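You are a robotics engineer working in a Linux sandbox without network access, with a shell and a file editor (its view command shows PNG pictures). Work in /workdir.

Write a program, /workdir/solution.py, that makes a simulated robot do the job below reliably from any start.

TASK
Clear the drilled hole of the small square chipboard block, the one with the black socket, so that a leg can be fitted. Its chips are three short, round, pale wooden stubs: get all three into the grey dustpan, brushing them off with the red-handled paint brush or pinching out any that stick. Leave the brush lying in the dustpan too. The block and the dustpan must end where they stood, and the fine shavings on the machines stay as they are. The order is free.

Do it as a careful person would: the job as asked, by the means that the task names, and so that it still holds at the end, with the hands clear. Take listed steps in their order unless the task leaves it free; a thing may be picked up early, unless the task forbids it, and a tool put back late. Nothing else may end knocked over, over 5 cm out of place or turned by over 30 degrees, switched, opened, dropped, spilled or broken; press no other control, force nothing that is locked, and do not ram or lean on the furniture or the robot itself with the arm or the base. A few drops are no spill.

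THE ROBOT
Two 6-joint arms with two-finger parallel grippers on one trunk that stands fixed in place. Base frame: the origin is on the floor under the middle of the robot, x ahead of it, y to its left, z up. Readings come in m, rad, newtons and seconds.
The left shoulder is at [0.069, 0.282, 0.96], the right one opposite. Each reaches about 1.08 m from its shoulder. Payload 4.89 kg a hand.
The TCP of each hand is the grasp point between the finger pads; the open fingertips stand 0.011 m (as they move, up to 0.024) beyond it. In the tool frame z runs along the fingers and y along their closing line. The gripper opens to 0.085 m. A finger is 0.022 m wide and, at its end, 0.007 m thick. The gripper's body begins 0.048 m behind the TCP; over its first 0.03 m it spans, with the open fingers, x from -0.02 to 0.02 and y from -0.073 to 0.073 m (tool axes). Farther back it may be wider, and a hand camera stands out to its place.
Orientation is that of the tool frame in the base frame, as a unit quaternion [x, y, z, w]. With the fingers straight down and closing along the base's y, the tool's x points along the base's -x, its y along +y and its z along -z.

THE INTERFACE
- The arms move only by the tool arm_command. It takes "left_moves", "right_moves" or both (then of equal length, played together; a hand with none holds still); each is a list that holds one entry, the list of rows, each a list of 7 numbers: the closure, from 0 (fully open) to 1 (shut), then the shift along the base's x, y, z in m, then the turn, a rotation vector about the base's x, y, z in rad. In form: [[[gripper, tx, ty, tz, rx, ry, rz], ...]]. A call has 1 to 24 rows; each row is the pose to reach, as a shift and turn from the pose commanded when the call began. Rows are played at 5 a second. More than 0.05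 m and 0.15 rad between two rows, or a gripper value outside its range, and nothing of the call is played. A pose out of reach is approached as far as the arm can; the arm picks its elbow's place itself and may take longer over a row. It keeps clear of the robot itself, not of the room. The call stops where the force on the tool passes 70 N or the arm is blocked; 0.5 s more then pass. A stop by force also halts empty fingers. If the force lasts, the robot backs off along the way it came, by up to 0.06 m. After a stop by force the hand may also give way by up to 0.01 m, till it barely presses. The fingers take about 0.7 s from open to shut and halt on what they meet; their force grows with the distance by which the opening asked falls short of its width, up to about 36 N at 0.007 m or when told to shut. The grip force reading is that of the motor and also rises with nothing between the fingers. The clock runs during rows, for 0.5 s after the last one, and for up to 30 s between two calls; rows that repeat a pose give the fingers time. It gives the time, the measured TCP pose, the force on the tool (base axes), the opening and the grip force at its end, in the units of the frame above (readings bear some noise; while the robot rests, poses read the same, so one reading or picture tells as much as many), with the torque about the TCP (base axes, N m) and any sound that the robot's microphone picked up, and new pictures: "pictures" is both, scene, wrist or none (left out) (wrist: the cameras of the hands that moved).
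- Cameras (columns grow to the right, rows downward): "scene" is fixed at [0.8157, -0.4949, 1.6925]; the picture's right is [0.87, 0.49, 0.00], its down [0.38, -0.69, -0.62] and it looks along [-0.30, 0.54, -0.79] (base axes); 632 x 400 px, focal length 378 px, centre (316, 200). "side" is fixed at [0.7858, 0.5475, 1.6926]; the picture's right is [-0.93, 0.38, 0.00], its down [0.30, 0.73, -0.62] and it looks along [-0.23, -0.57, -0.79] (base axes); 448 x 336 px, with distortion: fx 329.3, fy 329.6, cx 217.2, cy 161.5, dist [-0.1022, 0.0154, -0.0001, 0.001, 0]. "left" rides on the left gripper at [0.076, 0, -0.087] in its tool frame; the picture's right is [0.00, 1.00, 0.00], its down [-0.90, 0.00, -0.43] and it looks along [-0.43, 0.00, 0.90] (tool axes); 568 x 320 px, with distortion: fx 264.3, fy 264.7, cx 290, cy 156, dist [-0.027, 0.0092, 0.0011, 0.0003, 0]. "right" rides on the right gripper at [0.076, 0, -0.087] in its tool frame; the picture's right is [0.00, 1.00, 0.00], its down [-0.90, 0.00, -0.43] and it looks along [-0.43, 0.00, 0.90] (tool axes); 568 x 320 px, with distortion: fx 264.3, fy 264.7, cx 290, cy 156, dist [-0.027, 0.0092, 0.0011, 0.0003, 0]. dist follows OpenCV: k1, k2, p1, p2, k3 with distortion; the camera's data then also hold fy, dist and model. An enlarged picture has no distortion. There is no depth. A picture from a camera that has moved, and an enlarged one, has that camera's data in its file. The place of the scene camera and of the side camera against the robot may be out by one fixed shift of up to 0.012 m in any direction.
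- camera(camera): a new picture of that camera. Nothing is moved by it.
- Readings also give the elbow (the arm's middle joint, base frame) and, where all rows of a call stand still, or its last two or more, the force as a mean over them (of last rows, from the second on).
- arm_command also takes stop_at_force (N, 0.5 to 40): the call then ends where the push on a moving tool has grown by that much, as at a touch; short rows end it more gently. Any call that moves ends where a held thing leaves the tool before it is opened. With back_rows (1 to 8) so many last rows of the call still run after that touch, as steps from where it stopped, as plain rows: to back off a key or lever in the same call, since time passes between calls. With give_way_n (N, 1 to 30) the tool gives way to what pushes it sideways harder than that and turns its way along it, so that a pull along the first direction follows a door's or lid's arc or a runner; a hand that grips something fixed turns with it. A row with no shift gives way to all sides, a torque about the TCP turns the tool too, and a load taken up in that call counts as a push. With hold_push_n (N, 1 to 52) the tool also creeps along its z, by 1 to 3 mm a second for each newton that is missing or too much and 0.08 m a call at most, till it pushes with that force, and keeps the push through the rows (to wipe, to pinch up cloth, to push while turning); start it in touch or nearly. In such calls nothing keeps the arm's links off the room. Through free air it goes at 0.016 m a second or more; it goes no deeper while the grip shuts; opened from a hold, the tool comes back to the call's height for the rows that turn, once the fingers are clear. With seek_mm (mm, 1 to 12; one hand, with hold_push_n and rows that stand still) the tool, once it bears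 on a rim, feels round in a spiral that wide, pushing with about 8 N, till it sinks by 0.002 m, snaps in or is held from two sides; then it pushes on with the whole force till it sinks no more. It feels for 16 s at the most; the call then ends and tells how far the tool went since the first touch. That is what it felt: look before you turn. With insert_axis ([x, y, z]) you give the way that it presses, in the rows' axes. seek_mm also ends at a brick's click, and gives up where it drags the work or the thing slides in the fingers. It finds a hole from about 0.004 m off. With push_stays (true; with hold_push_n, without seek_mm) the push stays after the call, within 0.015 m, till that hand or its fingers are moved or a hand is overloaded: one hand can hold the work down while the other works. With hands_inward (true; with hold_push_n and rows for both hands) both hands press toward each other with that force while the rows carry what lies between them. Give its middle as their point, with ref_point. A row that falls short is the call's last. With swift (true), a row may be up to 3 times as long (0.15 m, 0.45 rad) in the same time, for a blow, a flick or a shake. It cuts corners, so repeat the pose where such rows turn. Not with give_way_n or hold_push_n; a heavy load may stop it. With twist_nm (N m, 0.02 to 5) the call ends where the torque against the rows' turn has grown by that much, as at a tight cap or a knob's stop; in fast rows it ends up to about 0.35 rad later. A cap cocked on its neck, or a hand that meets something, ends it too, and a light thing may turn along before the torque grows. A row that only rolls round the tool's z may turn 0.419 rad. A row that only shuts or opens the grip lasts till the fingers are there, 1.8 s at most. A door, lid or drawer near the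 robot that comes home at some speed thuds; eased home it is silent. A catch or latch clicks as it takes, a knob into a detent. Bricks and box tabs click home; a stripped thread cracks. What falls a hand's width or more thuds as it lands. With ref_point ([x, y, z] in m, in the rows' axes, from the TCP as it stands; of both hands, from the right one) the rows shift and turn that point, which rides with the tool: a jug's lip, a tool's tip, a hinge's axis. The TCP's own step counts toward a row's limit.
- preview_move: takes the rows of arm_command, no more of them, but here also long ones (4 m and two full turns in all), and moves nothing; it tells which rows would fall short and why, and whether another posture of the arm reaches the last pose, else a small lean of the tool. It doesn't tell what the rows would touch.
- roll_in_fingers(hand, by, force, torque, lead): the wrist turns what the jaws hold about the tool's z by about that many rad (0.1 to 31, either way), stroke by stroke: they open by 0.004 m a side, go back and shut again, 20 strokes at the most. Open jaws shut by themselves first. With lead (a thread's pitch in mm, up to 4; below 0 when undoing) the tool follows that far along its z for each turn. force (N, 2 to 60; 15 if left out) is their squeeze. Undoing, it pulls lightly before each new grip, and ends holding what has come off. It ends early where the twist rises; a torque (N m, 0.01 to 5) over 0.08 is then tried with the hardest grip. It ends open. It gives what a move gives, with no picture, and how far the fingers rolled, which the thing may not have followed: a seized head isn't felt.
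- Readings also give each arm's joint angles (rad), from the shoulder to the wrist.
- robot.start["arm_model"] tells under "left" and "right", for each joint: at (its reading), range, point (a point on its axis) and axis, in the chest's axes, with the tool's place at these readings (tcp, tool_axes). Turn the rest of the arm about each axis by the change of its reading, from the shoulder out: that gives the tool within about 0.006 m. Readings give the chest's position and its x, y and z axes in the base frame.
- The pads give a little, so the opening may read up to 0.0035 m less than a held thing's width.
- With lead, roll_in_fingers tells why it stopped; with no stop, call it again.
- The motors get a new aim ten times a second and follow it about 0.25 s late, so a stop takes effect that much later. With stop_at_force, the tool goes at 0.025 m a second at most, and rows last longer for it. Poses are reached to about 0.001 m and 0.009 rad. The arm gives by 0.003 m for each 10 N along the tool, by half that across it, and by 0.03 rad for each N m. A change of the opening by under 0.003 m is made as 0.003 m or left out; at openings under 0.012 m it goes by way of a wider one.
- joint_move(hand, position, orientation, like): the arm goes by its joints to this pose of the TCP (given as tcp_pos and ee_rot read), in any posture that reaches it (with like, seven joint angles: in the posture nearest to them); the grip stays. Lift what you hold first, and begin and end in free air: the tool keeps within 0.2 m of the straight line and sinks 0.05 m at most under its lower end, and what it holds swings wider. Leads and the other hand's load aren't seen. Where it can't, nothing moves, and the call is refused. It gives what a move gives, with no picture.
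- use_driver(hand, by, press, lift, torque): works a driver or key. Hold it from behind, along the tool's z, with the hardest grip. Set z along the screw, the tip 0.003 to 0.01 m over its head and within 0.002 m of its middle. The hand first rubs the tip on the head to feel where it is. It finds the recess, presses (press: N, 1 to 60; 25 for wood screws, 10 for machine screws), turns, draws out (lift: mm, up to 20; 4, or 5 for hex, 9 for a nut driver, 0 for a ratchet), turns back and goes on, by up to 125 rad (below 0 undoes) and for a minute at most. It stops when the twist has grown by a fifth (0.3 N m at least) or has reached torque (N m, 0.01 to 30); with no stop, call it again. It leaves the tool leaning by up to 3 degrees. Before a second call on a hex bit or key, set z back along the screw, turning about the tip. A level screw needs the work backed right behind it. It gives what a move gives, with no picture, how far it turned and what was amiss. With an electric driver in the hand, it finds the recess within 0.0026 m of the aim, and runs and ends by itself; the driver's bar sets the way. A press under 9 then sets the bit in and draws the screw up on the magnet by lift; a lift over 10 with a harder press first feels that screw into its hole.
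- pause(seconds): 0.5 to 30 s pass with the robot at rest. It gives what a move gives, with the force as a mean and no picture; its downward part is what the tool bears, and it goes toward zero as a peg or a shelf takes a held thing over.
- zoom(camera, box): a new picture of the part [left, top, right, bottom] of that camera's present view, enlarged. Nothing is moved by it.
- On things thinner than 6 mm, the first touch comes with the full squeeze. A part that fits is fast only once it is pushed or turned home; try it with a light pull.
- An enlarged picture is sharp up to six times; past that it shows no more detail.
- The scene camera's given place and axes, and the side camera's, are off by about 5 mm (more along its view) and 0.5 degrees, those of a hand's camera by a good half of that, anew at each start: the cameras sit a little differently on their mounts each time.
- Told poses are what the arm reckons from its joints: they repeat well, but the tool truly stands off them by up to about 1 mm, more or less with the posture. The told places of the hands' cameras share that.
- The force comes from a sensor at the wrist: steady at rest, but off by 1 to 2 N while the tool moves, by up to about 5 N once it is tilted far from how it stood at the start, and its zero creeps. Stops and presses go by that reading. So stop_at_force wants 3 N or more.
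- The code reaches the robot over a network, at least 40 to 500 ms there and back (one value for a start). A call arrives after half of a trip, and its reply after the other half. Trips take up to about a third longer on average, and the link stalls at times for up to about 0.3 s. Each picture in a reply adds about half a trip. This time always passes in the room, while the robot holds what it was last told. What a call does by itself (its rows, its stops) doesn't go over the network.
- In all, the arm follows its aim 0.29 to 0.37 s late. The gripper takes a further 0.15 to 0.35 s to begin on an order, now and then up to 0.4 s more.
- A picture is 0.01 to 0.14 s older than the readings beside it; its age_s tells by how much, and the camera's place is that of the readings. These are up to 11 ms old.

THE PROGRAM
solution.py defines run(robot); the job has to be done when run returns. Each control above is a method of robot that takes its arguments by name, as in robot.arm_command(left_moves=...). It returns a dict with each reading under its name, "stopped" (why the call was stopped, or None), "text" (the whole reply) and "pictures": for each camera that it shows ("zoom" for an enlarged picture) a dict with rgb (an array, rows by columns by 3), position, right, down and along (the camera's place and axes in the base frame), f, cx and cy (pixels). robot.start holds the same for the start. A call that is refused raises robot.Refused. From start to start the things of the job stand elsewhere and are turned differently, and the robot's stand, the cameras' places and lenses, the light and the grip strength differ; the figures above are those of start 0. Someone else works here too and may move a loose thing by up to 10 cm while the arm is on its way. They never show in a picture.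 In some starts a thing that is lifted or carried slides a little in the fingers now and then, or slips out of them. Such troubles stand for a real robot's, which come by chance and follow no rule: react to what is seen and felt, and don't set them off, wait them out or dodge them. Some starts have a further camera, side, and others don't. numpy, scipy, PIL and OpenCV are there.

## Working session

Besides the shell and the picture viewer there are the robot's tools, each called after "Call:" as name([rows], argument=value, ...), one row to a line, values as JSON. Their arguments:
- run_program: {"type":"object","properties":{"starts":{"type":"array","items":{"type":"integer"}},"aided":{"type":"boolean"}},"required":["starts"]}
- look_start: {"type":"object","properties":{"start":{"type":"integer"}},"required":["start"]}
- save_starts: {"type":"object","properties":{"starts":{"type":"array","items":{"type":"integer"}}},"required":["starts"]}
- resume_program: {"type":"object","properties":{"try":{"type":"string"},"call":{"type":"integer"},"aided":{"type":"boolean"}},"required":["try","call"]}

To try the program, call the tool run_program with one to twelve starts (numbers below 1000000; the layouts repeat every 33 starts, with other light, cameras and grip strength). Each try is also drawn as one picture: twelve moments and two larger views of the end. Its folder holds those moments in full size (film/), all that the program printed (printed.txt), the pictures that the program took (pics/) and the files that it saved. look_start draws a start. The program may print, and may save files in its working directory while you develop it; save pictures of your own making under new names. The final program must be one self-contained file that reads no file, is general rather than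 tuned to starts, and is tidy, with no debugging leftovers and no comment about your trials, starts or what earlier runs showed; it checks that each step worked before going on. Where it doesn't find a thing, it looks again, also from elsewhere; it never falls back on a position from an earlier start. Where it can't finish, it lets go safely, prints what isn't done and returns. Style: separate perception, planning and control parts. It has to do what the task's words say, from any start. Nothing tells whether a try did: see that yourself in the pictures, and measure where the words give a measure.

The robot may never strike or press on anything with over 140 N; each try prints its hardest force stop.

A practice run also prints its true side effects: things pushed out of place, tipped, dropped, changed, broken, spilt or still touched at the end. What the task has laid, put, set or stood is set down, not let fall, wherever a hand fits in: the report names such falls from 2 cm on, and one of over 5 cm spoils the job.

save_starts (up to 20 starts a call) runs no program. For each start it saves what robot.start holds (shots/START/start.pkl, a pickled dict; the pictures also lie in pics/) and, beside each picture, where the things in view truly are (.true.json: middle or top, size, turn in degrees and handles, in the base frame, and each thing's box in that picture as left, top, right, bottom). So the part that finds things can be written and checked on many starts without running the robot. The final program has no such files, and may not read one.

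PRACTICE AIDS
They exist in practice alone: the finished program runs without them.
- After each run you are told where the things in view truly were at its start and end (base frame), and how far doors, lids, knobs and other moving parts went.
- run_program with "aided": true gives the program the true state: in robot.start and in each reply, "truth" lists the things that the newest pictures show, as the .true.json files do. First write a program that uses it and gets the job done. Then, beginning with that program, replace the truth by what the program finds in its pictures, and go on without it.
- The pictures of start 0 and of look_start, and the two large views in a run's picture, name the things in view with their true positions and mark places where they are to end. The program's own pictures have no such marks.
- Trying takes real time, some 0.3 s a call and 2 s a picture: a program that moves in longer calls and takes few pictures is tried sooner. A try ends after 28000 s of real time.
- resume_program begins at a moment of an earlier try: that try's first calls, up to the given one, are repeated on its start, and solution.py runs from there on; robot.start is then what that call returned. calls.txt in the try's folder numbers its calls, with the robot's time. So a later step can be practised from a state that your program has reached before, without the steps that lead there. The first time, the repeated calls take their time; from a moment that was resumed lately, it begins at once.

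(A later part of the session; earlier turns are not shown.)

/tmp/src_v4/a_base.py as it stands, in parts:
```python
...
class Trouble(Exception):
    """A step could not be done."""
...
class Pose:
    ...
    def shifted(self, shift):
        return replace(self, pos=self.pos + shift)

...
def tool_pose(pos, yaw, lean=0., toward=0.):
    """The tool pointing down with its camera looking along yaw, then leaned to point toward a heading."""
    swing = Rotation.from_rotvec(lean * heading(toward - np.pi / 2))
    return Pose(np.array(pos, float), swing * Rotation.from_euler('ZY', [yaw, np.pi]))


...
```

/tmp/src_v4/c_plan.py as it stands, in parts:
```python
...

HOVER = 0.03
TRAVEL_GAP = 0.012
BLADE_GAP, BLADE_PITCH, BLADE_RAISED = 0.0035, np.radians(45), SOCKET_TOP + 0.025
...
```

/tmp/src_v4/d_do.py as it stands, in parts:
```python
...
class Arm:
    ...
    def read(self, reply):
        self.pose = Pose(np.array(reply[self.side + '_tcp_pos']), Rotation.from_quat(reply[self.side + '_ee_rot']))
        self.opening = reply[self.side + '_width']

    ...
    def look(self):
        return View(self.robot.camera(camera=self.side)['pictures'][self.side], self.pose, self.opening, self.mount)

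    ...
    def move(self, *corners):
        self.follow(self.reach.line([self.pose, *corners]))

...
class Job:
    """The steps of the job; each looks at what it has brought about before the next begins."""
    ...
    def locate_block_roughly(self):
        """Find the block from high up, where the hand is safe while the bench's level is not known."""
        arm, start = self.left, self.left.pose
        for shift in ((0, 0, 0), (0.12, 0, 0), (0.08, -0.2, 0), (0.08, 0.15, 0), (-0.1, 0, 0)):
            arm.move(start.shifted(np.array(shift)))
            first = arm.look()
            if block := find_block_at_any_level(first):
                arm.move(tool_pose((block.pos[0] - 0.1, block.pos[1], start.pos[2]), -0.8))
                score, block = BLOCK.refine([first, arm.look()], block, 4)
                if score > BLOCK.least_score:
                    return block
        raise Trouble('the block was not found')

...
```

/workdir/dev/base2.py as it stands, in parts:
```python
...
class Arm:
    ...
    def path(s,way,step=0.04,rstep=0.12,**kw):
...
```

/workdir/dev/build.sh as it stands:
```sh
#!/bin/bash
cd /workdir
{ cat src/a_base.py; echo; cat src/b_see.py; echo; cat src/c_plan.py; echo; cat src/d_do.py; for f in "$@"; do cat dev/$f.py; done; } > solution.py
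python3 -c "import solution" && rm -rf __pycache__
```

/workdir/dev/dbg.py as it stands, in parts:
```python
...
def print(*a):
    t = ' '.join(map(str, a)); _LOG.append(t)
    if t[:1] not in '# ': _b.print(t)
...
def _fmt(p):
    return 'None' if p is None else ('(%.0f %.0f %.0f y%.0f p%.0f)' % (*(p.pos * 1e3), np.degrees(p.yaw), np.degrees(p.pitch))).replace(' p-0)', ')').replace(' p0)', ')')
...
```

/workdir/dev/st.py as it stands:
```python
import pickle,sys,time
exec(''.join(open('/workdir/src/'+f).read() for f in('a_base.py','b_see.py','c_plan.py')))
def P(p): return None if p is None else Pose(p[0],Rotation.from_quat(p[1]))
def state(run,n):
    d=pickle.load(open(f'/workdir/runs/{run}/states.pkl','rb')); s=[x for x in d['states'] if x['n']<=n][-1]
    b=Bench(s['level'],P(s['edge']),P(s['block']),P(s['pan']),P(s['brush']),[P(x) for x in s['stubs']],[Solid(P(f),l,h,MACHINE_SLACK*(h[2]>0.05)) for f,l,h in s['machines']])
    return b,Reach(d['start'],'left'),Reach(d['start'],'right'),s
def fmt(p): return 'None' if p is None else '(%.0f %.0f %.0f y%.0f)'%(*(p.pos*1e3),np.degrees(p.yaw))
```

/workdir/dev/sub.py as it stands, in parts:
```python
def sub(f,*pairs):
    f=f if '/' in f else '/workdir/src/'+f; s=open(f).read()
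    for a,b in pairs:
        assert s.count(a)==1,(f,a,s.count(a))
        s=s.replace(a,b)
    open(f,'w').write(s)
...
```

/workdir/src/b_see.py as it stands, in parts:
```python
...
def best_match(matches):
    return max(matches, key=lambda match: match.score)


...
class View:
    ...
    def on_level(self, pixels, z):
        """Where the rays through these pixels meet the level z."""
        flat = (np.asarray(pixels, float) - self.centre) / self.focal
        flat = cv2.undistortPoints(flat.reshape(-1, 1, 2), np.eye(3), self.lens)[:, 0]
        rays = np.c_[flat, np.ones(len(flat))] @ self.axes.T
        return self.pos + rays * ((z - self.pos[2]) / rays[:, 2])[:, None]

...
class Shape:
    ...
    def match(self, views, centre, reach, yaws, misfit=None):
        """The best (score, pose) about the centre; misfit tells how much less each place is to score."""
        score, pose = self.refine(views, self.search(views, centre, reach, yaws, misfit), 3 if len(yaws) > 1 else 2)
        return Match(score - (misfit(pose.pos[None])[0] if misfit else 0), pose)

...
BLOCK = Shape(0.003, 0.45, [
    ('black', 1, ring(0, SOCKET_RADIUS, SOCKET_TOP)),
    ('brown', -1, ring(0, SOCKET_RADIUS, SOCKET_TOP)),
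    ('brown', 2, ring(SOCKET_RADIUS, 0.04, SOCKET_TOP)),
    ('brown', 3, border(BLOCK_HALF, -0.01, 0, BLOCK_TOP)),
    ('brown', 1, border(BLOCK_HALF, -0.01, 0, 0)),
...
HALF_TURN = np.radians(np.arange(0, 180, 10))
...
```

```bash
cd /workdir; python3 - <<'E'
import sys
sys.path.insert(0,'dev')
from sub import sub
sub('src/d_do.py',("""        arm, start = self.left, self.left.pose
        for shift in ((0, 0, 0), (0.12, 0, 0), (0.08, -0.2, 0), (0.08, 0.15, 0), (-0.1, 0, 0)):
            arm.move(start.shifted(np.array(shift)))
            first = arm.look()
            if block := find_block_at_any_level(first):
                arm.move(tool_pose((block.pos[0] - 0.1, block.pos[1], start.pos[2]), -0.8))
""","""        arm, height = self.left, self.left.pose.pos[2]
        for lookout in LOOKOUTS:
            arm.move(tool_pose((*arm.reach.shoulder[:2] + lookout, height), 0))
            first = arm.look()
            if block := find_block_at_any_level(first):
                arm.move(tool_pose((block.pos[0] - 0.1, block.pos[1], height), -0.8))
"""))
sub('src/c_plan.py',("""HOVER = 0.03
""","""# Places ahead of and beside a shoulder from which its hand looks down on the bench at first.
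LOOKOUTS = ((0.52, 0.03), (0.56, -0.08), (0.56, 0.14), (0.4, 0.03), (0.52, -0.24), (0.52, 0.3))
HOVER = 0.03
"""))
E
cat > dev/survey.py <<'E'

_fb = find_block_at_any_level
def find_block_at_any_level(view):
    found = best_match(BLOCK.match([view], view.on_level([view.centre], z)[0], 0.35, HALF_TURN) for z in view.pos[2] - np.arange(0.2, 0.6, 0.025))
    _b.print('rough %.2f %s' % (found.score, _fmt(found.pose)))
    return found.pose if found.score > BLOCK.least_score else None
def _sr(self):
    _b.print(_LOG[-1][:200]); raise Trouble('x')
Job.survey_right = _sr
Job.park = lambda s, a: None
E
dev/build.sh dbg survey; python3 -c "
exec(open('/workdir/dev/st.py').read())
b,l,r,s=state('032_start30',30); print(l.shoulder,r.shoulder)"
```

```text
[0.07735662 0.28308457 0.9601    ] [ 0.02204252 -0.28740437  0.9601    ]
```

Call:
run_program(starts=[233,247,253,213,259,232,246,234,30,32,202,251], aided=true)

```text
start 233: the program ran to its end; ended at 41 s after 17 calls; force stops 0; side effects: none; picture: runs/036_start233/film.png
truly, at the start (base frame, m): wooden dowel middle [0.82, 0.247, 0.939], turned -90.0 degrees; dustpan top [0.77, -0.063, 0.905], turned -90.0 degrees; wooden dowel middle [0.82, 0.207, 0.923], turned -90.0 degrees; wooden dowel middle [0.78, 0.247, 0.923], turned -90.0 degrees; oil brush middle [1.006, -0.272, 0.908], turned 165.0 degrees
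truly, at the end (base frame, m): wooden dowel middle [0.82, 0.247, 0.939], turned -90.0 degrees; dustpan top [0.77, -0.063, 0.905], turned -90.0 degrees; wooden dowel middle [0.82, 0.207, 0.923], turned -90.0 degrees; wooden dowel middle [0.78, 0.247, 0.923], turned -90.0 degrees; oil brush middle [1.006, -0.272, 0.908], turned 165.0 degrees; leg socket middle [0.82, 0.247, 0.925], slid to 0.0 (shut 0.0, open 0.012); leg block middle [0.82, 0.247, 0.909], turned -90.0 degrees; dustpan middle [0.77, -0.025, 0.932], turned -90.0 degrees
truly, parts that move: leg socket slides from 0 (shut) to 12 (open) mm: 0 at the start, 0 to 0 on the way, 0 at the end; hinge borer lever turns from 0 (shut) to 45 (open) degrees: -0 at the start, -0 to -0 on the way, -0 at the end; hinge borer head slides from 0 (shut) to 75 (open) mm: -0 at the start, -0 to -0 on the way, -0 at the end; cup bit turns from 0 (shut) to 360 (open) degrees: 0 at the start, 0 to 0 on the way, 0 at the end; hinge borer switch turns from 0 (shut) to 50 (open) degrees: -0 at the start, -0 to -0 on the way, -0 at the end; arbor press ram slides from 0 (shut) to 68 (open) mm: -0 at the start, -0 to -0 on the way, -0 at the end
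rough 0.57 (802 266 944 y-0)
#17 t41 c9 survey_left [-1.1  0.1 -0.2  5.1 -1.7 -0.4]level 0.9008 block (821 247 901 y-0) T(820 247 909 y-90 t0) stubs (820 246 940 y90) (820 205 924 y91) (779 246 924 y90) edge (671 222 901 y0) mach
Not done: nothing was cleared, since x.

start 247: the program ran to its end; ended at 33 s after 17 calls; force stops 0; side effects: none; picture: runs/036_start247/film.png
truly, at the start (base frame, m): wooden dowel middle [0.82, 0.28, 0.939], turned -90.0 degrees; dustpan top [0.77, -0.03, 0.905], turned -90.0 degrees; wooden dowel middle [0.82, 0.24, 0.923], turned -90.0 degrees; wooden dowel middle [0.78, 0.28, 0.923], turned -90.0 degrees; oil brush middle [0.804, -0.233, 0.908], turned -3.0 degrees; leg socket middle [0.82, 0.28, 0.925], slid to 0.0 (shut 0.0, open 0.012); leg block middle [0.82, 0.28, 0.909], turned -90.0 degrees
truly, at the end (base frame, m): wooden dowel middle [0.82, 0.28, 0.939], turned -90.0 degrees; dustpan top [0.77, -0.03, 0.905], turned -90.0 degrees; wooden dowel middle [0.82, 0.24, 0.923], turned -90.0 degrees; wooden dowel middle [0.78, 0.28, 0.923], turned -90.0 degrees; oil brush middle [0.804, -0.233, 0.908], turned -3.0 degrees; leg socket middle [0.82, 0.28, 0.925], slid to 0.0 (shut 0.0, open 0.012); leg block middle [0.82, 0.28, 0.909], turned -90.0 degrees; dustpan middle [0.77, 0.008, 0.932], turned -90.0 degrees; hinge borer switch middle [1.032, 0.5, 0.994], turned to -0.0 degrees (shut 0.0, open 50.0)
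truly, parts that move: leg socket slides from 0 (shut) to 12 (open) mm: 0 at the start, 0 to 0 on the way, 0 at the end; hinge borer switch turns from 0 (shut) to 50 (open) degrees: -0 at the start, -0 to -0 on the way, -0 at the end; arbor press ram slides from 0 (shut) to 68 (open) mm: -0 at the start, -0 to -0 on the way, -0 at the end; cup bit turns from 0 (shut) to 360 (open) degrees: 0 at the start, 0 to 0 on the way, 0 at the end
rough 0.63 (794 289 920 y-0)
#17 t33 c10 survey_left [-3.7  2.3  0.5 -7.2 -1.9  0.5]level 0.9007 block (821 280 901 y-0) T(820 280 909 y-90 t0) stubs (820 279 940 y90) (779 279 924 y89) (820 237 924 y90) edge (671 321 901 y-1) ma
Not done: nothing was cleared, since x.

start 253: the program ran to its end; ended at 33 s after 17 calls; force stops 0; side effects: none; picture: runs/036_start253/film.png
truly, at the start (base frame, m): wooden dowel middle [0.77, 0.354, 0.939], turned -90.0 degrees; dustpan top [0.72, 0.044, 0.905], turned -90.0 degrees; wooden dowel middle [0.77, 0.314, 0.923], turned -90.0 degrees; wooden dowel middle [0.73, 0.354, 0.923], turned -90.0 degrees; oil brush middle [0.849, -0.21, 0.908], turned -19.0 degrees; leg socket middle [0.77, 0.354, 0.925], slid to 0.0 (shut 0.0, open 0.012); leg block middle [0.77, 0.354, 0.909], turned -90.0 degrees; dustpan middle [0.72, 0.082, 0.932], turned -90.0 degrees; pine filler strip middle [0.665, -0.366, 0.909], turned -93.0 degrees
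truly, at the end (base frame, m): wooden dowel middle [0.77, 0.354, 0.939], turned -90.0 degrees; dustpan top [0.72, 0.044, 0.905], turned -90.0 degrees; wooden dowel middle [0.77, 0.314, 0.923], turned -90.0 degrees; wooden dowel middle [0.73, 0.354, 0.923], turned -90.0 degrees; oil brush middle [0.849, -0.21, 0.908], turned -19.0 degrees; leg socket middle [0.77, 0.354, 0.925], slid to 0.0 (shut 0.0, open 0.012); leg block middle [0.77, 0.354, 0.909], turned -90.0 degrees; dustpan middle [0.72, 0.082, 0.932], turned -90.0 degrees; pine filler strip middle [0.665, -0.366, 0.909], turned -93.0 degrees
truly, parts that move: leg socket slides from 0 (shut) to 12 (open) mm: 0 at the start, 0 to 0 on the way, 0 at the end; cup bit turns from 0 (shut) to 360 (open) degrees: 0 at the start, 0 to 0 on the way, 0 at the end; arbor press ram slides from 0 (shut) to 68 (open) mm: -0 at the start, -0 to -0 on the way, -0 at the end
rough 0.60 (769 351 904 y90)
#17 t32 c10 survey_left [ 0.9 -2.6  0.3  0.1  4.4  1.6]level 0.9001 block (771 354 900 y180) T(770 354 909 y-90 t0) stubs (770 355 939 y90) (770 312 923 y92) (728 354 923 y90) edge (618 327 900 y0) ma
Not done: nothing was cleared, since x.

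start 213: the program ran to its end; ended at 35 s after 17 calls; force stops 0; side effects: none; picture: runs/036_start213/film.png
truly, at the start (base frame, m): wooden dowel middle [0.82, 0.381, 0.939], turned -90.0 degrees; dustpan top [0.77, 0.071, 0.905], turned -90.0 degrees; wooden dowel middle [0.82, 0.341, 0.923], turned -90.0 degrees; wooden dowel middle [0.78, 0.381, 0.923], turned -90.0 degrees; oil brush middle [0.84, -0.17, 0.908], turned 24.0 degrees; leg socket middle [0.82, 0.381, 0.925], slid to 0.0 (shut 0.0, open 0.012); leg block middle [0.82, 0.381, 0.909], turned -90.0 degrees
truly, at the end (base frame, m): wooden dowel middle [0.82, 0.381, 0.939], turned -90.0 degrees; dustpan top [0.77, 0.071, 0.905], turned -90.0 degrees; wooden dowel middle [0.82, 0.341, 0.923], turned -90.0 degrees; wooden dowel middle [0.78, 0.381, 0.923], turned -90.0 degrees; oil brush middle [0.84, -0.17, 0.908], turned 24.0 degrees; leg socket middle [0.82, 0.381, 0.925], slid to 0.0 (shut 0.0, open 0.012); leg block middle [0.82, 0.381, 0.909], turned -90.0 degrees; dustpan middle [0.77, 0.109, 0.932], turned -90.0 degrees; hinge borer switch middle [1.032, 0.55, 0.994], turned to -0.0 degrees (shut 0.0, open 50.0)
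truly, parts that move: leg socket slides from 0 (shut) to 12 (open) mm: 0 at the start, 0 to 0 on the way, 0 at the end; hinge borer switch turns from 0 (shut) to 50 (open) degrees: -0 at the start, -0 to -0 on the way, -0 at the end; cup bit turns from 0 (shut) to 360 (open) degrees: 0 at the start, 0 to 0 on the way, 0 at the end; hinge borer head slides from 0 (shut) to 75 (open) mm: -0 at the start, -0 to -0 on the way, -0 at the end; arbor press ram slides from 0 (shut) to 68 (open) mm: -0 at the start, -0 to -0 on the way, -0 at the end
rough 0.60 (804 374 909 y90)
#17 t34 c10 survey_left [ 1.8 -0.8 -0.6 -5.1  0.3 -0.5]level 0.9002 block (820 381 900 y179) T(820 381 909 y-90 t0) stubs (818 340 923 y90) (779 380 923 y90) (819 380 939 y91) edge (672 401 900 y-1) m
Not done: nothing was cleared, since x.

start 259: the program ran to its end; ended at 32 s after 17 calls; force stops 0; side effects: none; picture: runs/036_start259/film.png
truly, at the start (base frame, m): wooden dowel middle [0.72, 0.347, 0.939], turned -90.0 degrees; dustpan top [0.67, 0.037, 0.905], turned -90.0 degrees; wooden dowel middle [0.72, 0.307, 0.923], turned -90.0 degrees; wooden dowel middle [0.68, 0.347, 0.923], turned -90.0 degrees; oil brush middle [0.654, -0.17, 0.908], turned -3.0 degrees; leg socket middle [0.72, 0.347, 0.925], slid to 0.0 (shut 0.0, open 0.012); leg block middle [0.72, 0.347, 0.909], turned -90.0 degrees; hinge borer lever middle [0.842, 0.663, 1.445], turned to -0.0 degrees (shut 0.0, open 45.0); hinge borer head middle [0.903, 0.74, 1.212], slid to -0.0 (shut 0.0, open 0.075); dustpan middle [0.67, 0.075, 0.932], turned -90.0 degrees
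truly, at the end (base frame, m): wooden dowel middle [0.72, 0.347, 0.939], turned -90.0 degrees; dustpan top [0.67, 0.037, 0.905], turned -90.0 degrees; wooden dowel middle [0.72, 0.307, 0.923], turned -90.0 degrees; wooden dowel middle [0.68, 0.347, 0.923], turned -90.0 degrees; oil brush middle [0.654, -0.17, 0.908], turned -3.0 degrees; leg socket middle [0.72, 0.347, 0.925], slid to 0.0 (shut 0.0, open 0.012); leg block middle [0.72, 0.347, 0.909], turned -90.0 degrees; dustpan middle [0.67, 0.075, 0.932], turned -90.0 degrees; pine filler strip middle [0.615, -0.373, 0.909], turned -93.0 degrees
truly, parts that move: leg socket slides from 0 (shut) to 12 (open) mm: 0 at the start, 0 to 0 on the way, 0 at the end; hinge borer lever turns from 0 (shut) to 45 (open) degrees: -0 at the start, -0 to -0 on the way, -0 at the end; hinge borer head slides from 0 (shut) to 75 (open) mm: -0 at the start, -0 to -0 on the way, -0 at the end; hinge borer switch turns from 0 (shut) to 50 (open) degrees: -0 at the start, -0 to -0 on the way, -0 at the end; arbor press ram slides from 0 (shut) to 68 (open) mm: -0 at the start, -0 to -0 on the way, -0 at the end
rough 0.67 (710 348 920 y0)
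#17 t32 c10 survey_left [-1.3  1.7 -0.   0.3  0.2  0.5]level 0.9008 block (721 348 901 y-0) T(720 347 909 y-90 t0) stubs (720 347 940 y90) (679 346 924 y90) (719 305 924 y91) edge (571 324 901 y1) mac
Not done: nothing was cleared, since x.

start 232: the program ran to its end; ended at 31 s after 17 calls; force stops 0; side effects: none; picture: runs/036_start232/film.png
truly, at the start (base frame, m): wooden dowel middle [0.77, 0.335, 0.939], turned -90.0 degrees; dustpan top [0.72, 0.025, 0.905], turned -90.0 degrees; wooden dowel middle [0.77, 0.295, 0.923], turned -90.0 degrees; wooden dowel middle [0.73, 0.335, 0.923], turned -90.0 degrees; oil brush middle [0.731, -0.198, 0.908], turned 175.0 degrees; leg socket middle [0.77, 0.335, 0.925], slid to 0.0 (shut 0.0, open 0.012); leg block middle [0.77, 0.335, 0.909], turned -90.0 degrees; dustpan middle [0.72, 0.063, 0.932], turned -90.0 degrees; pine filler strip middle [0.665, -0.385, 0.909], turned -93.0 degrees
truly, at the end (base frame, m): wooden dowel middle [0.77, 0.335, 0.939], turned -90.0 degrees; dustpan top [0.72, 0.025, 0.905], turned -90.0 degrees; wooden dowel middle [0.77, 0.295, 0.923], turned -90.0 degrees; wooden dowel middle [0.73, 0.335, 0.923], turned -90.0 degrees; oil brush middle [0.731, -0.198, 0.908], turned 175.0 degrees; leg socket middle [0.77, 0.335, 0.925], slid to 0.0 (shut 0.0, open 0.012); leg block middle [0.77, 0.335, 0.909], turned -90.0 degrees; dustpan middle [0.72, 0.063, 0.932], turned -90.0 degrees; hinge borer switch middle [0.982, 0.55, 0.994], turned to -0.0 degrees (shut 0.0, open 50.0); pine filler strip middle [0.665, -0.385, 0.909], turned -93.0 degrees
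truly, parts that move: leg socket slides from 0 (shut) to 12 (open) mm: 0 at the start, 0 to 0 on the way, 0 at the end; hinge borer switch turns from 0 (shut) to 50 (open) degrees: -0 at the start, -0 to -0 on the way, -0 at the end; arbor press ram slides from 0 (shut) to 68 (open) mm: -0 at the start, -0 to -0 on the way, -0 at the end; cup bit turns from 0 (shut) to 360 (open) degrees: 0 at the start, 0 to 0 on the way, 0 at the end
rough 0.65 (763 333 908 y-1)
#17 t31 c10 survey_left [ 1.3  1.1  0.1  0.8 -0.6 -0.7]level 0.9011 block (771 335 901 y-0) T(770 335 909 y-90 t0) stubs (769 334 940 y90) (769 292 924 y90) (729 334 924 y89) edge (620 364 901 y-1) ma
Not done: nothing was cleared, since x.

start 246: the program ran to its end; ended at 32 s after 17 calls; force stops 0; side effects: none; picture: runs/036_start246/film.png
truly, at the start (base frame, m): wooden dowel middle [0.82, 0.381, 0.939], turned -90.0 degrees; dustpan top [0.77, 0.071, 0.905], turned -90.0 degrees; wooden dowel middle [0.82, 0.341, 0.923], turned -90.0 degrees; wooden dowel middle [0.78, 0.381, 0.923], turned -90.0 degrees; oil brush middle [0.84, -0.17, 0.908], turned 24.0 degrees; leg socket middle [0.82, 0.381, 0.925], slid to 0.0 (shut 0.0, open 0.012); leg block middle [0.82, 0.381, 0.909], turned -90.0 degrees
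truly, at the end (base frame, m): wooden dowel middle [0.82, 0.381, 0.939], turned -90.0 degrees; dustpan top [0.77, 0.071, 0.905], turned -90.0 degrees; wooden dowel middle [0.82, 0.341, 0.923], turned -90.0 degrees; wooden dowel middle [0.78, 0.381, 0.923], turned -90.0 degrees; oil brush middle [0.84, -0.17, 0.908], turned 24.0 degrees; leg socket middle [0.82, 0.381, 0.925], slid to 0.0 (shut 0.0, open 0.012); leg block middle [0.82, 0.381, 0.909], turned -90.0 degrees; dustpan middle [0.77, 0.109, 0.932], turned -90.0 degrees; hinge borer switch middle [1.032, 0.55, 0.994], turned to -0.0 degrees (shut 0.0, open 50.0)
truly, parts that move: leg socket slides from 0 (shut) to 12 (open) mm: 0 at the start, 0 to 0 on the way, 0 at the end; hinge borer switch turns from 0 (shut) to 50 (open) degrees: -0 at the start, -0 to -0 on the way, -0 at the end; cup bit turns from 0 (shut) to 360 (open) degrees: 0 at the start, 0 to 0 on the way, 0 at the end; hinge borer head slides from 0 (shut) to 75 (open) mm: -0 at the start, -0 to -0 on the way, -0 at the end; arbor press ram slides from 0 (shut) to 68 (open) mm: -0 at the start, -0 to -0 on the way, -0 at the end
rough 0.60 (813 377 898 y89)
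#17 t32 c9 survey_left [ 1.8  1.4 -0.3  1.9 -1.1 -1.2]level 0.9013 block (820 381 901 y180) T(820 381 909 y-90 t0) stubs (819 381 940 y91) (819 341 924 y91) (780 380 924 y90) edge (674 403 901 y-1) ma
Not done: nothing was cleared, since x.

start 234: the program ran to its end; ended at 34 s after 17 calls; force stops 0; side effects: none; picture: runs/036_start234/film.png
truly, at the start (base frame, m): wooden dowel middle [0.72, 0.394, 0.939], turned -90.0 degrees; dustpan top [0.67, 0.084, 0.905], turned -90.0 degrees; wooden dowel middle [0.72, 0.354, 0.923], turned -90.0 degrees; wooden dowel middle [0.68, 0.394, 0.923], turned -90.0 degrees; oil brush middle [0.766, -0.207, 0.908], turned -16.0 degrees; dustpan middle [0.67, 0.122, 0.932], turned -90.0 degrees; leg socket middle [0.72, 0.394, 0.925], slid to 0.0 (shut 0.0, open 0.012); leg block middle [0.72, 0.394, 0.909], turned -90.0 degrees; pine filler strip middle [0.615, -0.326, 0.909], turned -93.0 degrees
truly, at the end (base frame, m): wooden dowel middle [0.72, 0.394, 0.939], turned -90.0 degrees; dustpan top [0.67, 0.084, 0.905], turned -90.0 degrees; wooden dowel middle [0.72, 0.354, 0.923], turned -90.0 degrees; wooden dowel middle [0.68, 0.394, 0.923], turned -90.0 degrees; oil brush middle [0.766, -0.207, 0.908], turned -16.0 degrees; leg socket middle [0.72, 0.394, 0.925], slid to 0.0 (shut 0.0, open 0.012); leg block middle [0.72, 0.394, 0.909], turned -90.0 degrees; dustpan middle [0.67, 0.122, 0.932], turned -90.0 degrees; hinge borer switch middle [0.932, 0.55, 0.994], turned to -0.0 degrees (shut 0.0, open 50.0); pine filler strip middle [0.615, -0.326, 0.909], turned -93.0 degrees
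truly, parts that move: leg socket slides from 0 (shut) to 12 (open) mm: 0 at the start, 0 to 0 on the way, 0 at the end; hinge borer switch turns from 0 (shut) to 50 (open) degrees: -0 at the start, -0 to -0 on the way, -0 at the end; arbor press ram slides from 0 (shut) to 68 (open) mm: -0 at the start, -0 to -0 on the way, -0 at the end; cup bit turns from 0 (shut) to 360 (open) degrees: 0 at the start, 0 to 0 on the way, 0 at the end; hinge borer head slides from 0 (shut) to 75 (open) mm: -0 at the start, -0 to -0 on the way, -0 at the end
rough 0.59 (712 396 915 y-1)
#17 t34 c10 survey_left [-2.6 -0.4  0.1 -1.  -2.2  0. ]level 0.9002 block (721 395 900 y-0) T(720 394 909 y-90 t0) stubs (719 395 939 y90) (719 352 923 y93) (678 392 923 y91) edge (569 389 900 y-0) ma
Not done: nothing was cleared, since x.

start 30: the program ran to its end; ended at 34 s after 17 calls; force stops 0; side effects: none; picture: runs/036_start30/film.png
truly, at the start (base frame, m): wooden dowel middle [0.82, 0.313, 0.939], turned -90.0 degrees; dustpan top [0.77, 0.003, 0.905], turned -90.0 degrees; wooden dowel middle [0.82, 0.273, 0.923], turned -90.0 degrees; wooden dowel middle [0.78, 0.313, 0.923], turned -90.0 degrees; oil brush middle [0.851, -0.221, 0.908], turned 11.0 degrees; dustpan middle [0.77, 0.041, 0.932], turned -90.0 degrees; pine filler strip middle [0.715, -0.407, 0.909], turned -93.0 degrees; leg socket middle [0.82, 0.313, 0.925], slid to 0.0 (shut 0.0, open 0.012); leg block middle [0.82, 0.313, 0.909], turned -90.0 degrees
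truly, at the end (base frame, m): wooden dowel middle [0.82, 0.313, 0.939], turned -90.0 degrees; dustpan top [0.77, 0.003, 0.905], turned -90.0 degrees; wooden dowel middle [0.82, 0.273, 0.923], turned -90.0 degrees; wooden dowel middle [0.78, 0.313, 0.923], turned -90.0 degrees; oil brush middle [0.851, -0.221, 0.908], turned 11.0 degrees; leg socket middle [0.82, 0.313, 0.925], slid to 0.0 (shut 0.0, open 0.012); leg block middle [0.82, 0.313, 0.909], turned -90.0 degrees; dustpan middle [0.77, 0.041, 0.932], turned -90.0 degrees; pine filler strip middle [0.715, -0.407, 0.909], turned -93.0 degrees
truly, parts that move: leg socket slides from 0 (shut) to 12 (open) mm: 0 at the start, 0 to 0 on the way, 0 at the end; hinge borer switch turns from 0 (shut) to 50 (open) degrees: -0 at the start, -0 to -0 on the way, -0 at the end; hinge borer lever turns from 0 (shut) to 45 (open) degrees: -0 at the start, -0 to -0 on the way, -0 at the end; arbor press ram slides from 0 (shut) to 68 (open) mm: -0 at the start, -0 to -0 on the way, -0 at the end; hinge borer head slides from 0 (shut) to 75 (open) mm: -0 at the start, -0 to -0 on the way, -0 at the end
rough 0.60 (810 313 908 y-1)
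#17 t34 c10 survey_left [-0.7  0.3 -0.4 -1.1 -0.5  0. ]level 0.9006 block (821 313 901 y-2) T(820 313 909 y-90 t0) stubs (819 312 940 y90) (819 271 924 y91) (779 312 924 y90) edge (672 342 901 y-1) ma
Not done: nothing was cleared, since x.

start 32: the program ran to its end; ended at 33 s after 17 calls; force stops 0; side effects: none; picture: runs/036_start32/film.png
truly, at the start (base frame, m): wooden dowel middle [0.77, 0.36, 0.939], turned -90.0 degrees; dustpan top [0.72, 0.05, 0.905], turned -90.0 degrees; wooden dowel middle [0.77, 0.32, 0.923], turned -90.0 degrees; wooden dowel middle [0.73, 0.36, 0.923], turned -90.0 degrees; oil brush middle [0.712, -0.133, 0.908], turned -5.0 degrees; leg socket middle [0.77, 0.36, 0.925], slid to 0.0 (shut 0.0, open 0.012); leg block middle [0.77, 0.36, 0.909], turned -90.0 degrees; dustpan middle [0.72, 0.088, 0.932], turned -90.0 degrees; hinge borer switch middle [0.982, 0.55, 0.994], turned to -0.0 degrees (shut 0.0, open 50.0)
truly, at the end (base frame, m): wooden dowel middle [0.77, 0.36, 0.939], turned -90.0 degrees; dustpan top [0.72, 0.05, 0.905], turned -90.0 degrees; wooden dowel middle [0.77, 0.32, 0.923], turned -90.0 degrees; wooden dowel middle [0.73, 0.36, 0.923], turned -90.0 degrees; oil brush middle [0.712, -0.133, 0.908], turned -5.0 degrees; leg socket middle [0.77, 0.36, 0.925], slid to 0.0 (shut 0.0, open 0.012); leg block middle [0.77, 0.36, 0.909], turned -90.0 degrees; dustpan middle [0.72, 0.088, 0.932], turned -90.0 degrees; hinge borer switch middle [0.982, 0.55, 0.994], turned to -0.0 degrees (shut 0.0, open 50.0); pine filler strip middle [0.665, -0.36, 0.909], turned -93.0 degrees
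truly, parts that move: leg socket slides from 0 (shut) to 12 (open) mm: 0 at the start, 0 to 0 on the way, 0 at the end; hinge borer switch turns from 0 (shut) to 50 (open) degrees: -0 at the start, -0 to -0 on the way, -0 at the end; cup bit turns from 0 (shut) to 360 (open) degrees: 0 at the start, 0 to 0 on the way, 0 at the end; arbor press ram slides from 0 (shut) to 68 (open) mm: -0 at the start, -0 to -0 on the way, -0 at the end; hinge borer head slides from 0 (shut) to 75 (open) mm: -0 at the start, -0 to -0 on the way, -0 at the end
rough 0.63 (765 360 903 y-0)
#17 t33 c10 survey_left [ 0.3  2.5  0.1  0.  -2.1 -1.1]level 0.9009 block (771 361 901 y-1) T(770 360 909 y-90 t0) stubs (770 359 940 y90) (770 318 924 y91) (730 359 924 y90) edge (623 385 901 y-0) ma
Not done: nothing was cleared, since x.

start 202: the program ran to its end; ended at 29 s after 17 calls; force stops 0; side effects: none; picture: runs/036_start202/film.png
truly, at the start (base frame, m): wooden dowel middle [0.77, 0.226, 0.939], turned -90.0 degrees; dustpan top [0.72, -0.084, 0.905], turned -90.0 degrees; wooden dowel middle [0.77, 0.186, 0.923], turned -90.0 degrees; wooden dowel middle [0.73, 0.226, 0.923], turned -90.0 degrees; oil brush middle [0.869, -0.316, 0.908], turned 176.0 degrees; leg socket middle [0.77, 0.226, 0.925], slid to 0.0 (shut 0.0, open 0.012); dustpan middle [0.72, -0.046, 0.932], turned -90.0 degrees; leg block middle [0.77, 0.226, 0.909], turned -90.0 degrees; pine filler strip middle [0.665, -0.494, 0.909], turned -93.0 degrees
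truly, at the end (base frame, m): wooden dowel middle [0.77, 0.226, 0.939], turned -90.0 degrees; dustpan top [0.72, -0.084, 0.905], turned -90.0 degrees; wooden dowel middle [0.77, 0.186, 0.923], turned -90.0 degrees; wooden dowel middle [0.73, 0.226, 0.923], turned -90.0 degrees; oil brush middle [0.869, -0.316, 0.908], turned 176.0 degrees; leg socket middle [0.77, 0.226, 0.925], slid to 0.0 (shut 0.0, open 0.012); leg block middle [0.77, 0.226, 0.909], turned -90.0 degrees; dustpan middle [0.72, -0.046, 0.932], turned -90.0 degrees; pine filler strip middle [0.665, -0.494, 0.909], turned -93.0 degrees; hinge borer switch middle [0.982, 0.45, 0.994], turned to -0.0 degrees (shut 0.0, open 50.0)
truly, parts that move: leg socket slides from 0 (shut) to 12 (open) mm: 0 at the start, 0 to 0 on the way, 0 at the end; hinge borer switch turns from 0 (shut) to 50 (open) degrees: -0 at the start, -0 to -0 on the way, -0 at the end; arbor press ram slides from 0 (shut) to 68 (open) mm: -0 at the start, -0 to -0 on the way, -0 at the end; cup bit turns from 0 (shut) to 360 (open) degrees: 0 at the start, 0 to 0 on the way, 0 at the end
rough 0.52 (756 237 910 y90)
#17 t29 c9 survey_left [-0.5  1.9  0.4 -0.6  1.4  0.9]level 0.9000 block (771 227 900 y179) T(770 226 909 y-90 t0) stubs (770 227 939 y90) (769 185 923 y90) (729 227 923 y89) edge (620 200 900 y0) mac
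Not done: nothing was cleared, since x.

start 251: the program ran to its end; ended at 35 s after 17 calls; force stops 0; side effects: none; picture: runs/036_start251/film.png
truly, at the start (base frame, m): wooden dowel middle [0.72, 0.308, 0.939], turned -90.0 degrees; dustpan top [0.67, -0.002, 0.905], turned -90.0 degrees; wooden dowel middle [0.72, 0.268, 0.923], turned -90.0 degrees; wooden dowel middle [0.68, 0.308, 0.923], turned -90.0 degrees; oil brush middle [0.857, -0.201, 0.908], turned 2.0 degrees; leg socket middle [0.72, 0.308, 0.925], slid to 0.0 (shut 0.0, open 0.012); leg block middle [0.72, 0.308, 0.909], turned -90.0 degrees; hinge borer switch middle [0.932, 0.5, 0.994], turned to -0.0 degrees (shut 0.0, open 50.0); hinge borer head middle [0.903, 0.69, 1.212], slid to -0.0 (shut 0.0, open 0.075); cup bit middle [0.895, 0.69, 1.05], turned to 0.0 degrees (shut 0.0, open 360.0); dustpan middle [0.67, 0.036, 0.932], turned -90.0 degrees
truly, at the end (base frame, m): wooden dowel middle [0.72, 0.308, 0.939], turned -90.0 degrees; dustpan top [0.67, -0.002, 0.905], turned -90.0 degrees; wooden dowel middle [0.72, 0.268, 0.923], turned -90.0 degrees; wooden dowel middle [0.68, 0.308, 0.923], turned -90.0 degrees; oil brush middle [0.857, -0.201, 0.908], turned 2.0 degrees; leg socket middle [0.72, 0.308, 0.925], slid to 0.0 (shut 0.0, open 0.012); leg block middle [0.72, 0.308, 0.909], turned -90.0 degrees; dustpan middle [0.67, 0.036, 0.932], turned -90.0 degrees; hinge borer switch middle [0.932, 0.5, 0.994], turned to -0.0 degrees (shut 0.0, open 50.0); pine filler strip middle [0.615, -0.412, 0.909], turned -93.0 degrees
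truly, parts that move: leg socket slides from 0 (shut) to 12 (open) mm: 0 at the start, 0 to 0 on the way, 0 at the end; hinge borer switch turns from 0 (shut) to 50 (open) degrees: -0 at the start, -0 to -0 on the way, -0 at the end; hinge borer head slides from 0 (shut) to 75 (open) mm: -0 at the start, -0 to -0 on the way, -0 at the end; cup bit turns from 0 (shut) to 360 (open) degrees: 0 at the start, 0 to 0 on the way, 0 at the end; arbor press ram slides from 0 (shut) to 68 (open) mm: -0 at the start, -0 to -0 on the way, -0 at the end
rough 0.65 (718 306 901 y-2)
#17 t35 c9 survey_left [ 0.3 -1.  -1.2 -2.2  2.8  1.2]level 0.9009 block (720 307 901 y-0) T(720 308 909 y-90 t0) stubs (719 307 940 y90) (719 266 924 y91) (679 307 924 y90) edge (573 286 901 y-0) mac
Not done: nothing was cleared, since x.
```

```bash
cd /workdir; dev/build.sh; cp -r src /tmp/src_v5; awk 'length>120' solution.py; grep -n "truth\|pickle\|open(" solution.py; wc solution.py; python3 -m pyflakes solution.py 2>&1 | head
```

```text
 1592  9041 78893 solution.py
python3.13: No module named pyflakes
```

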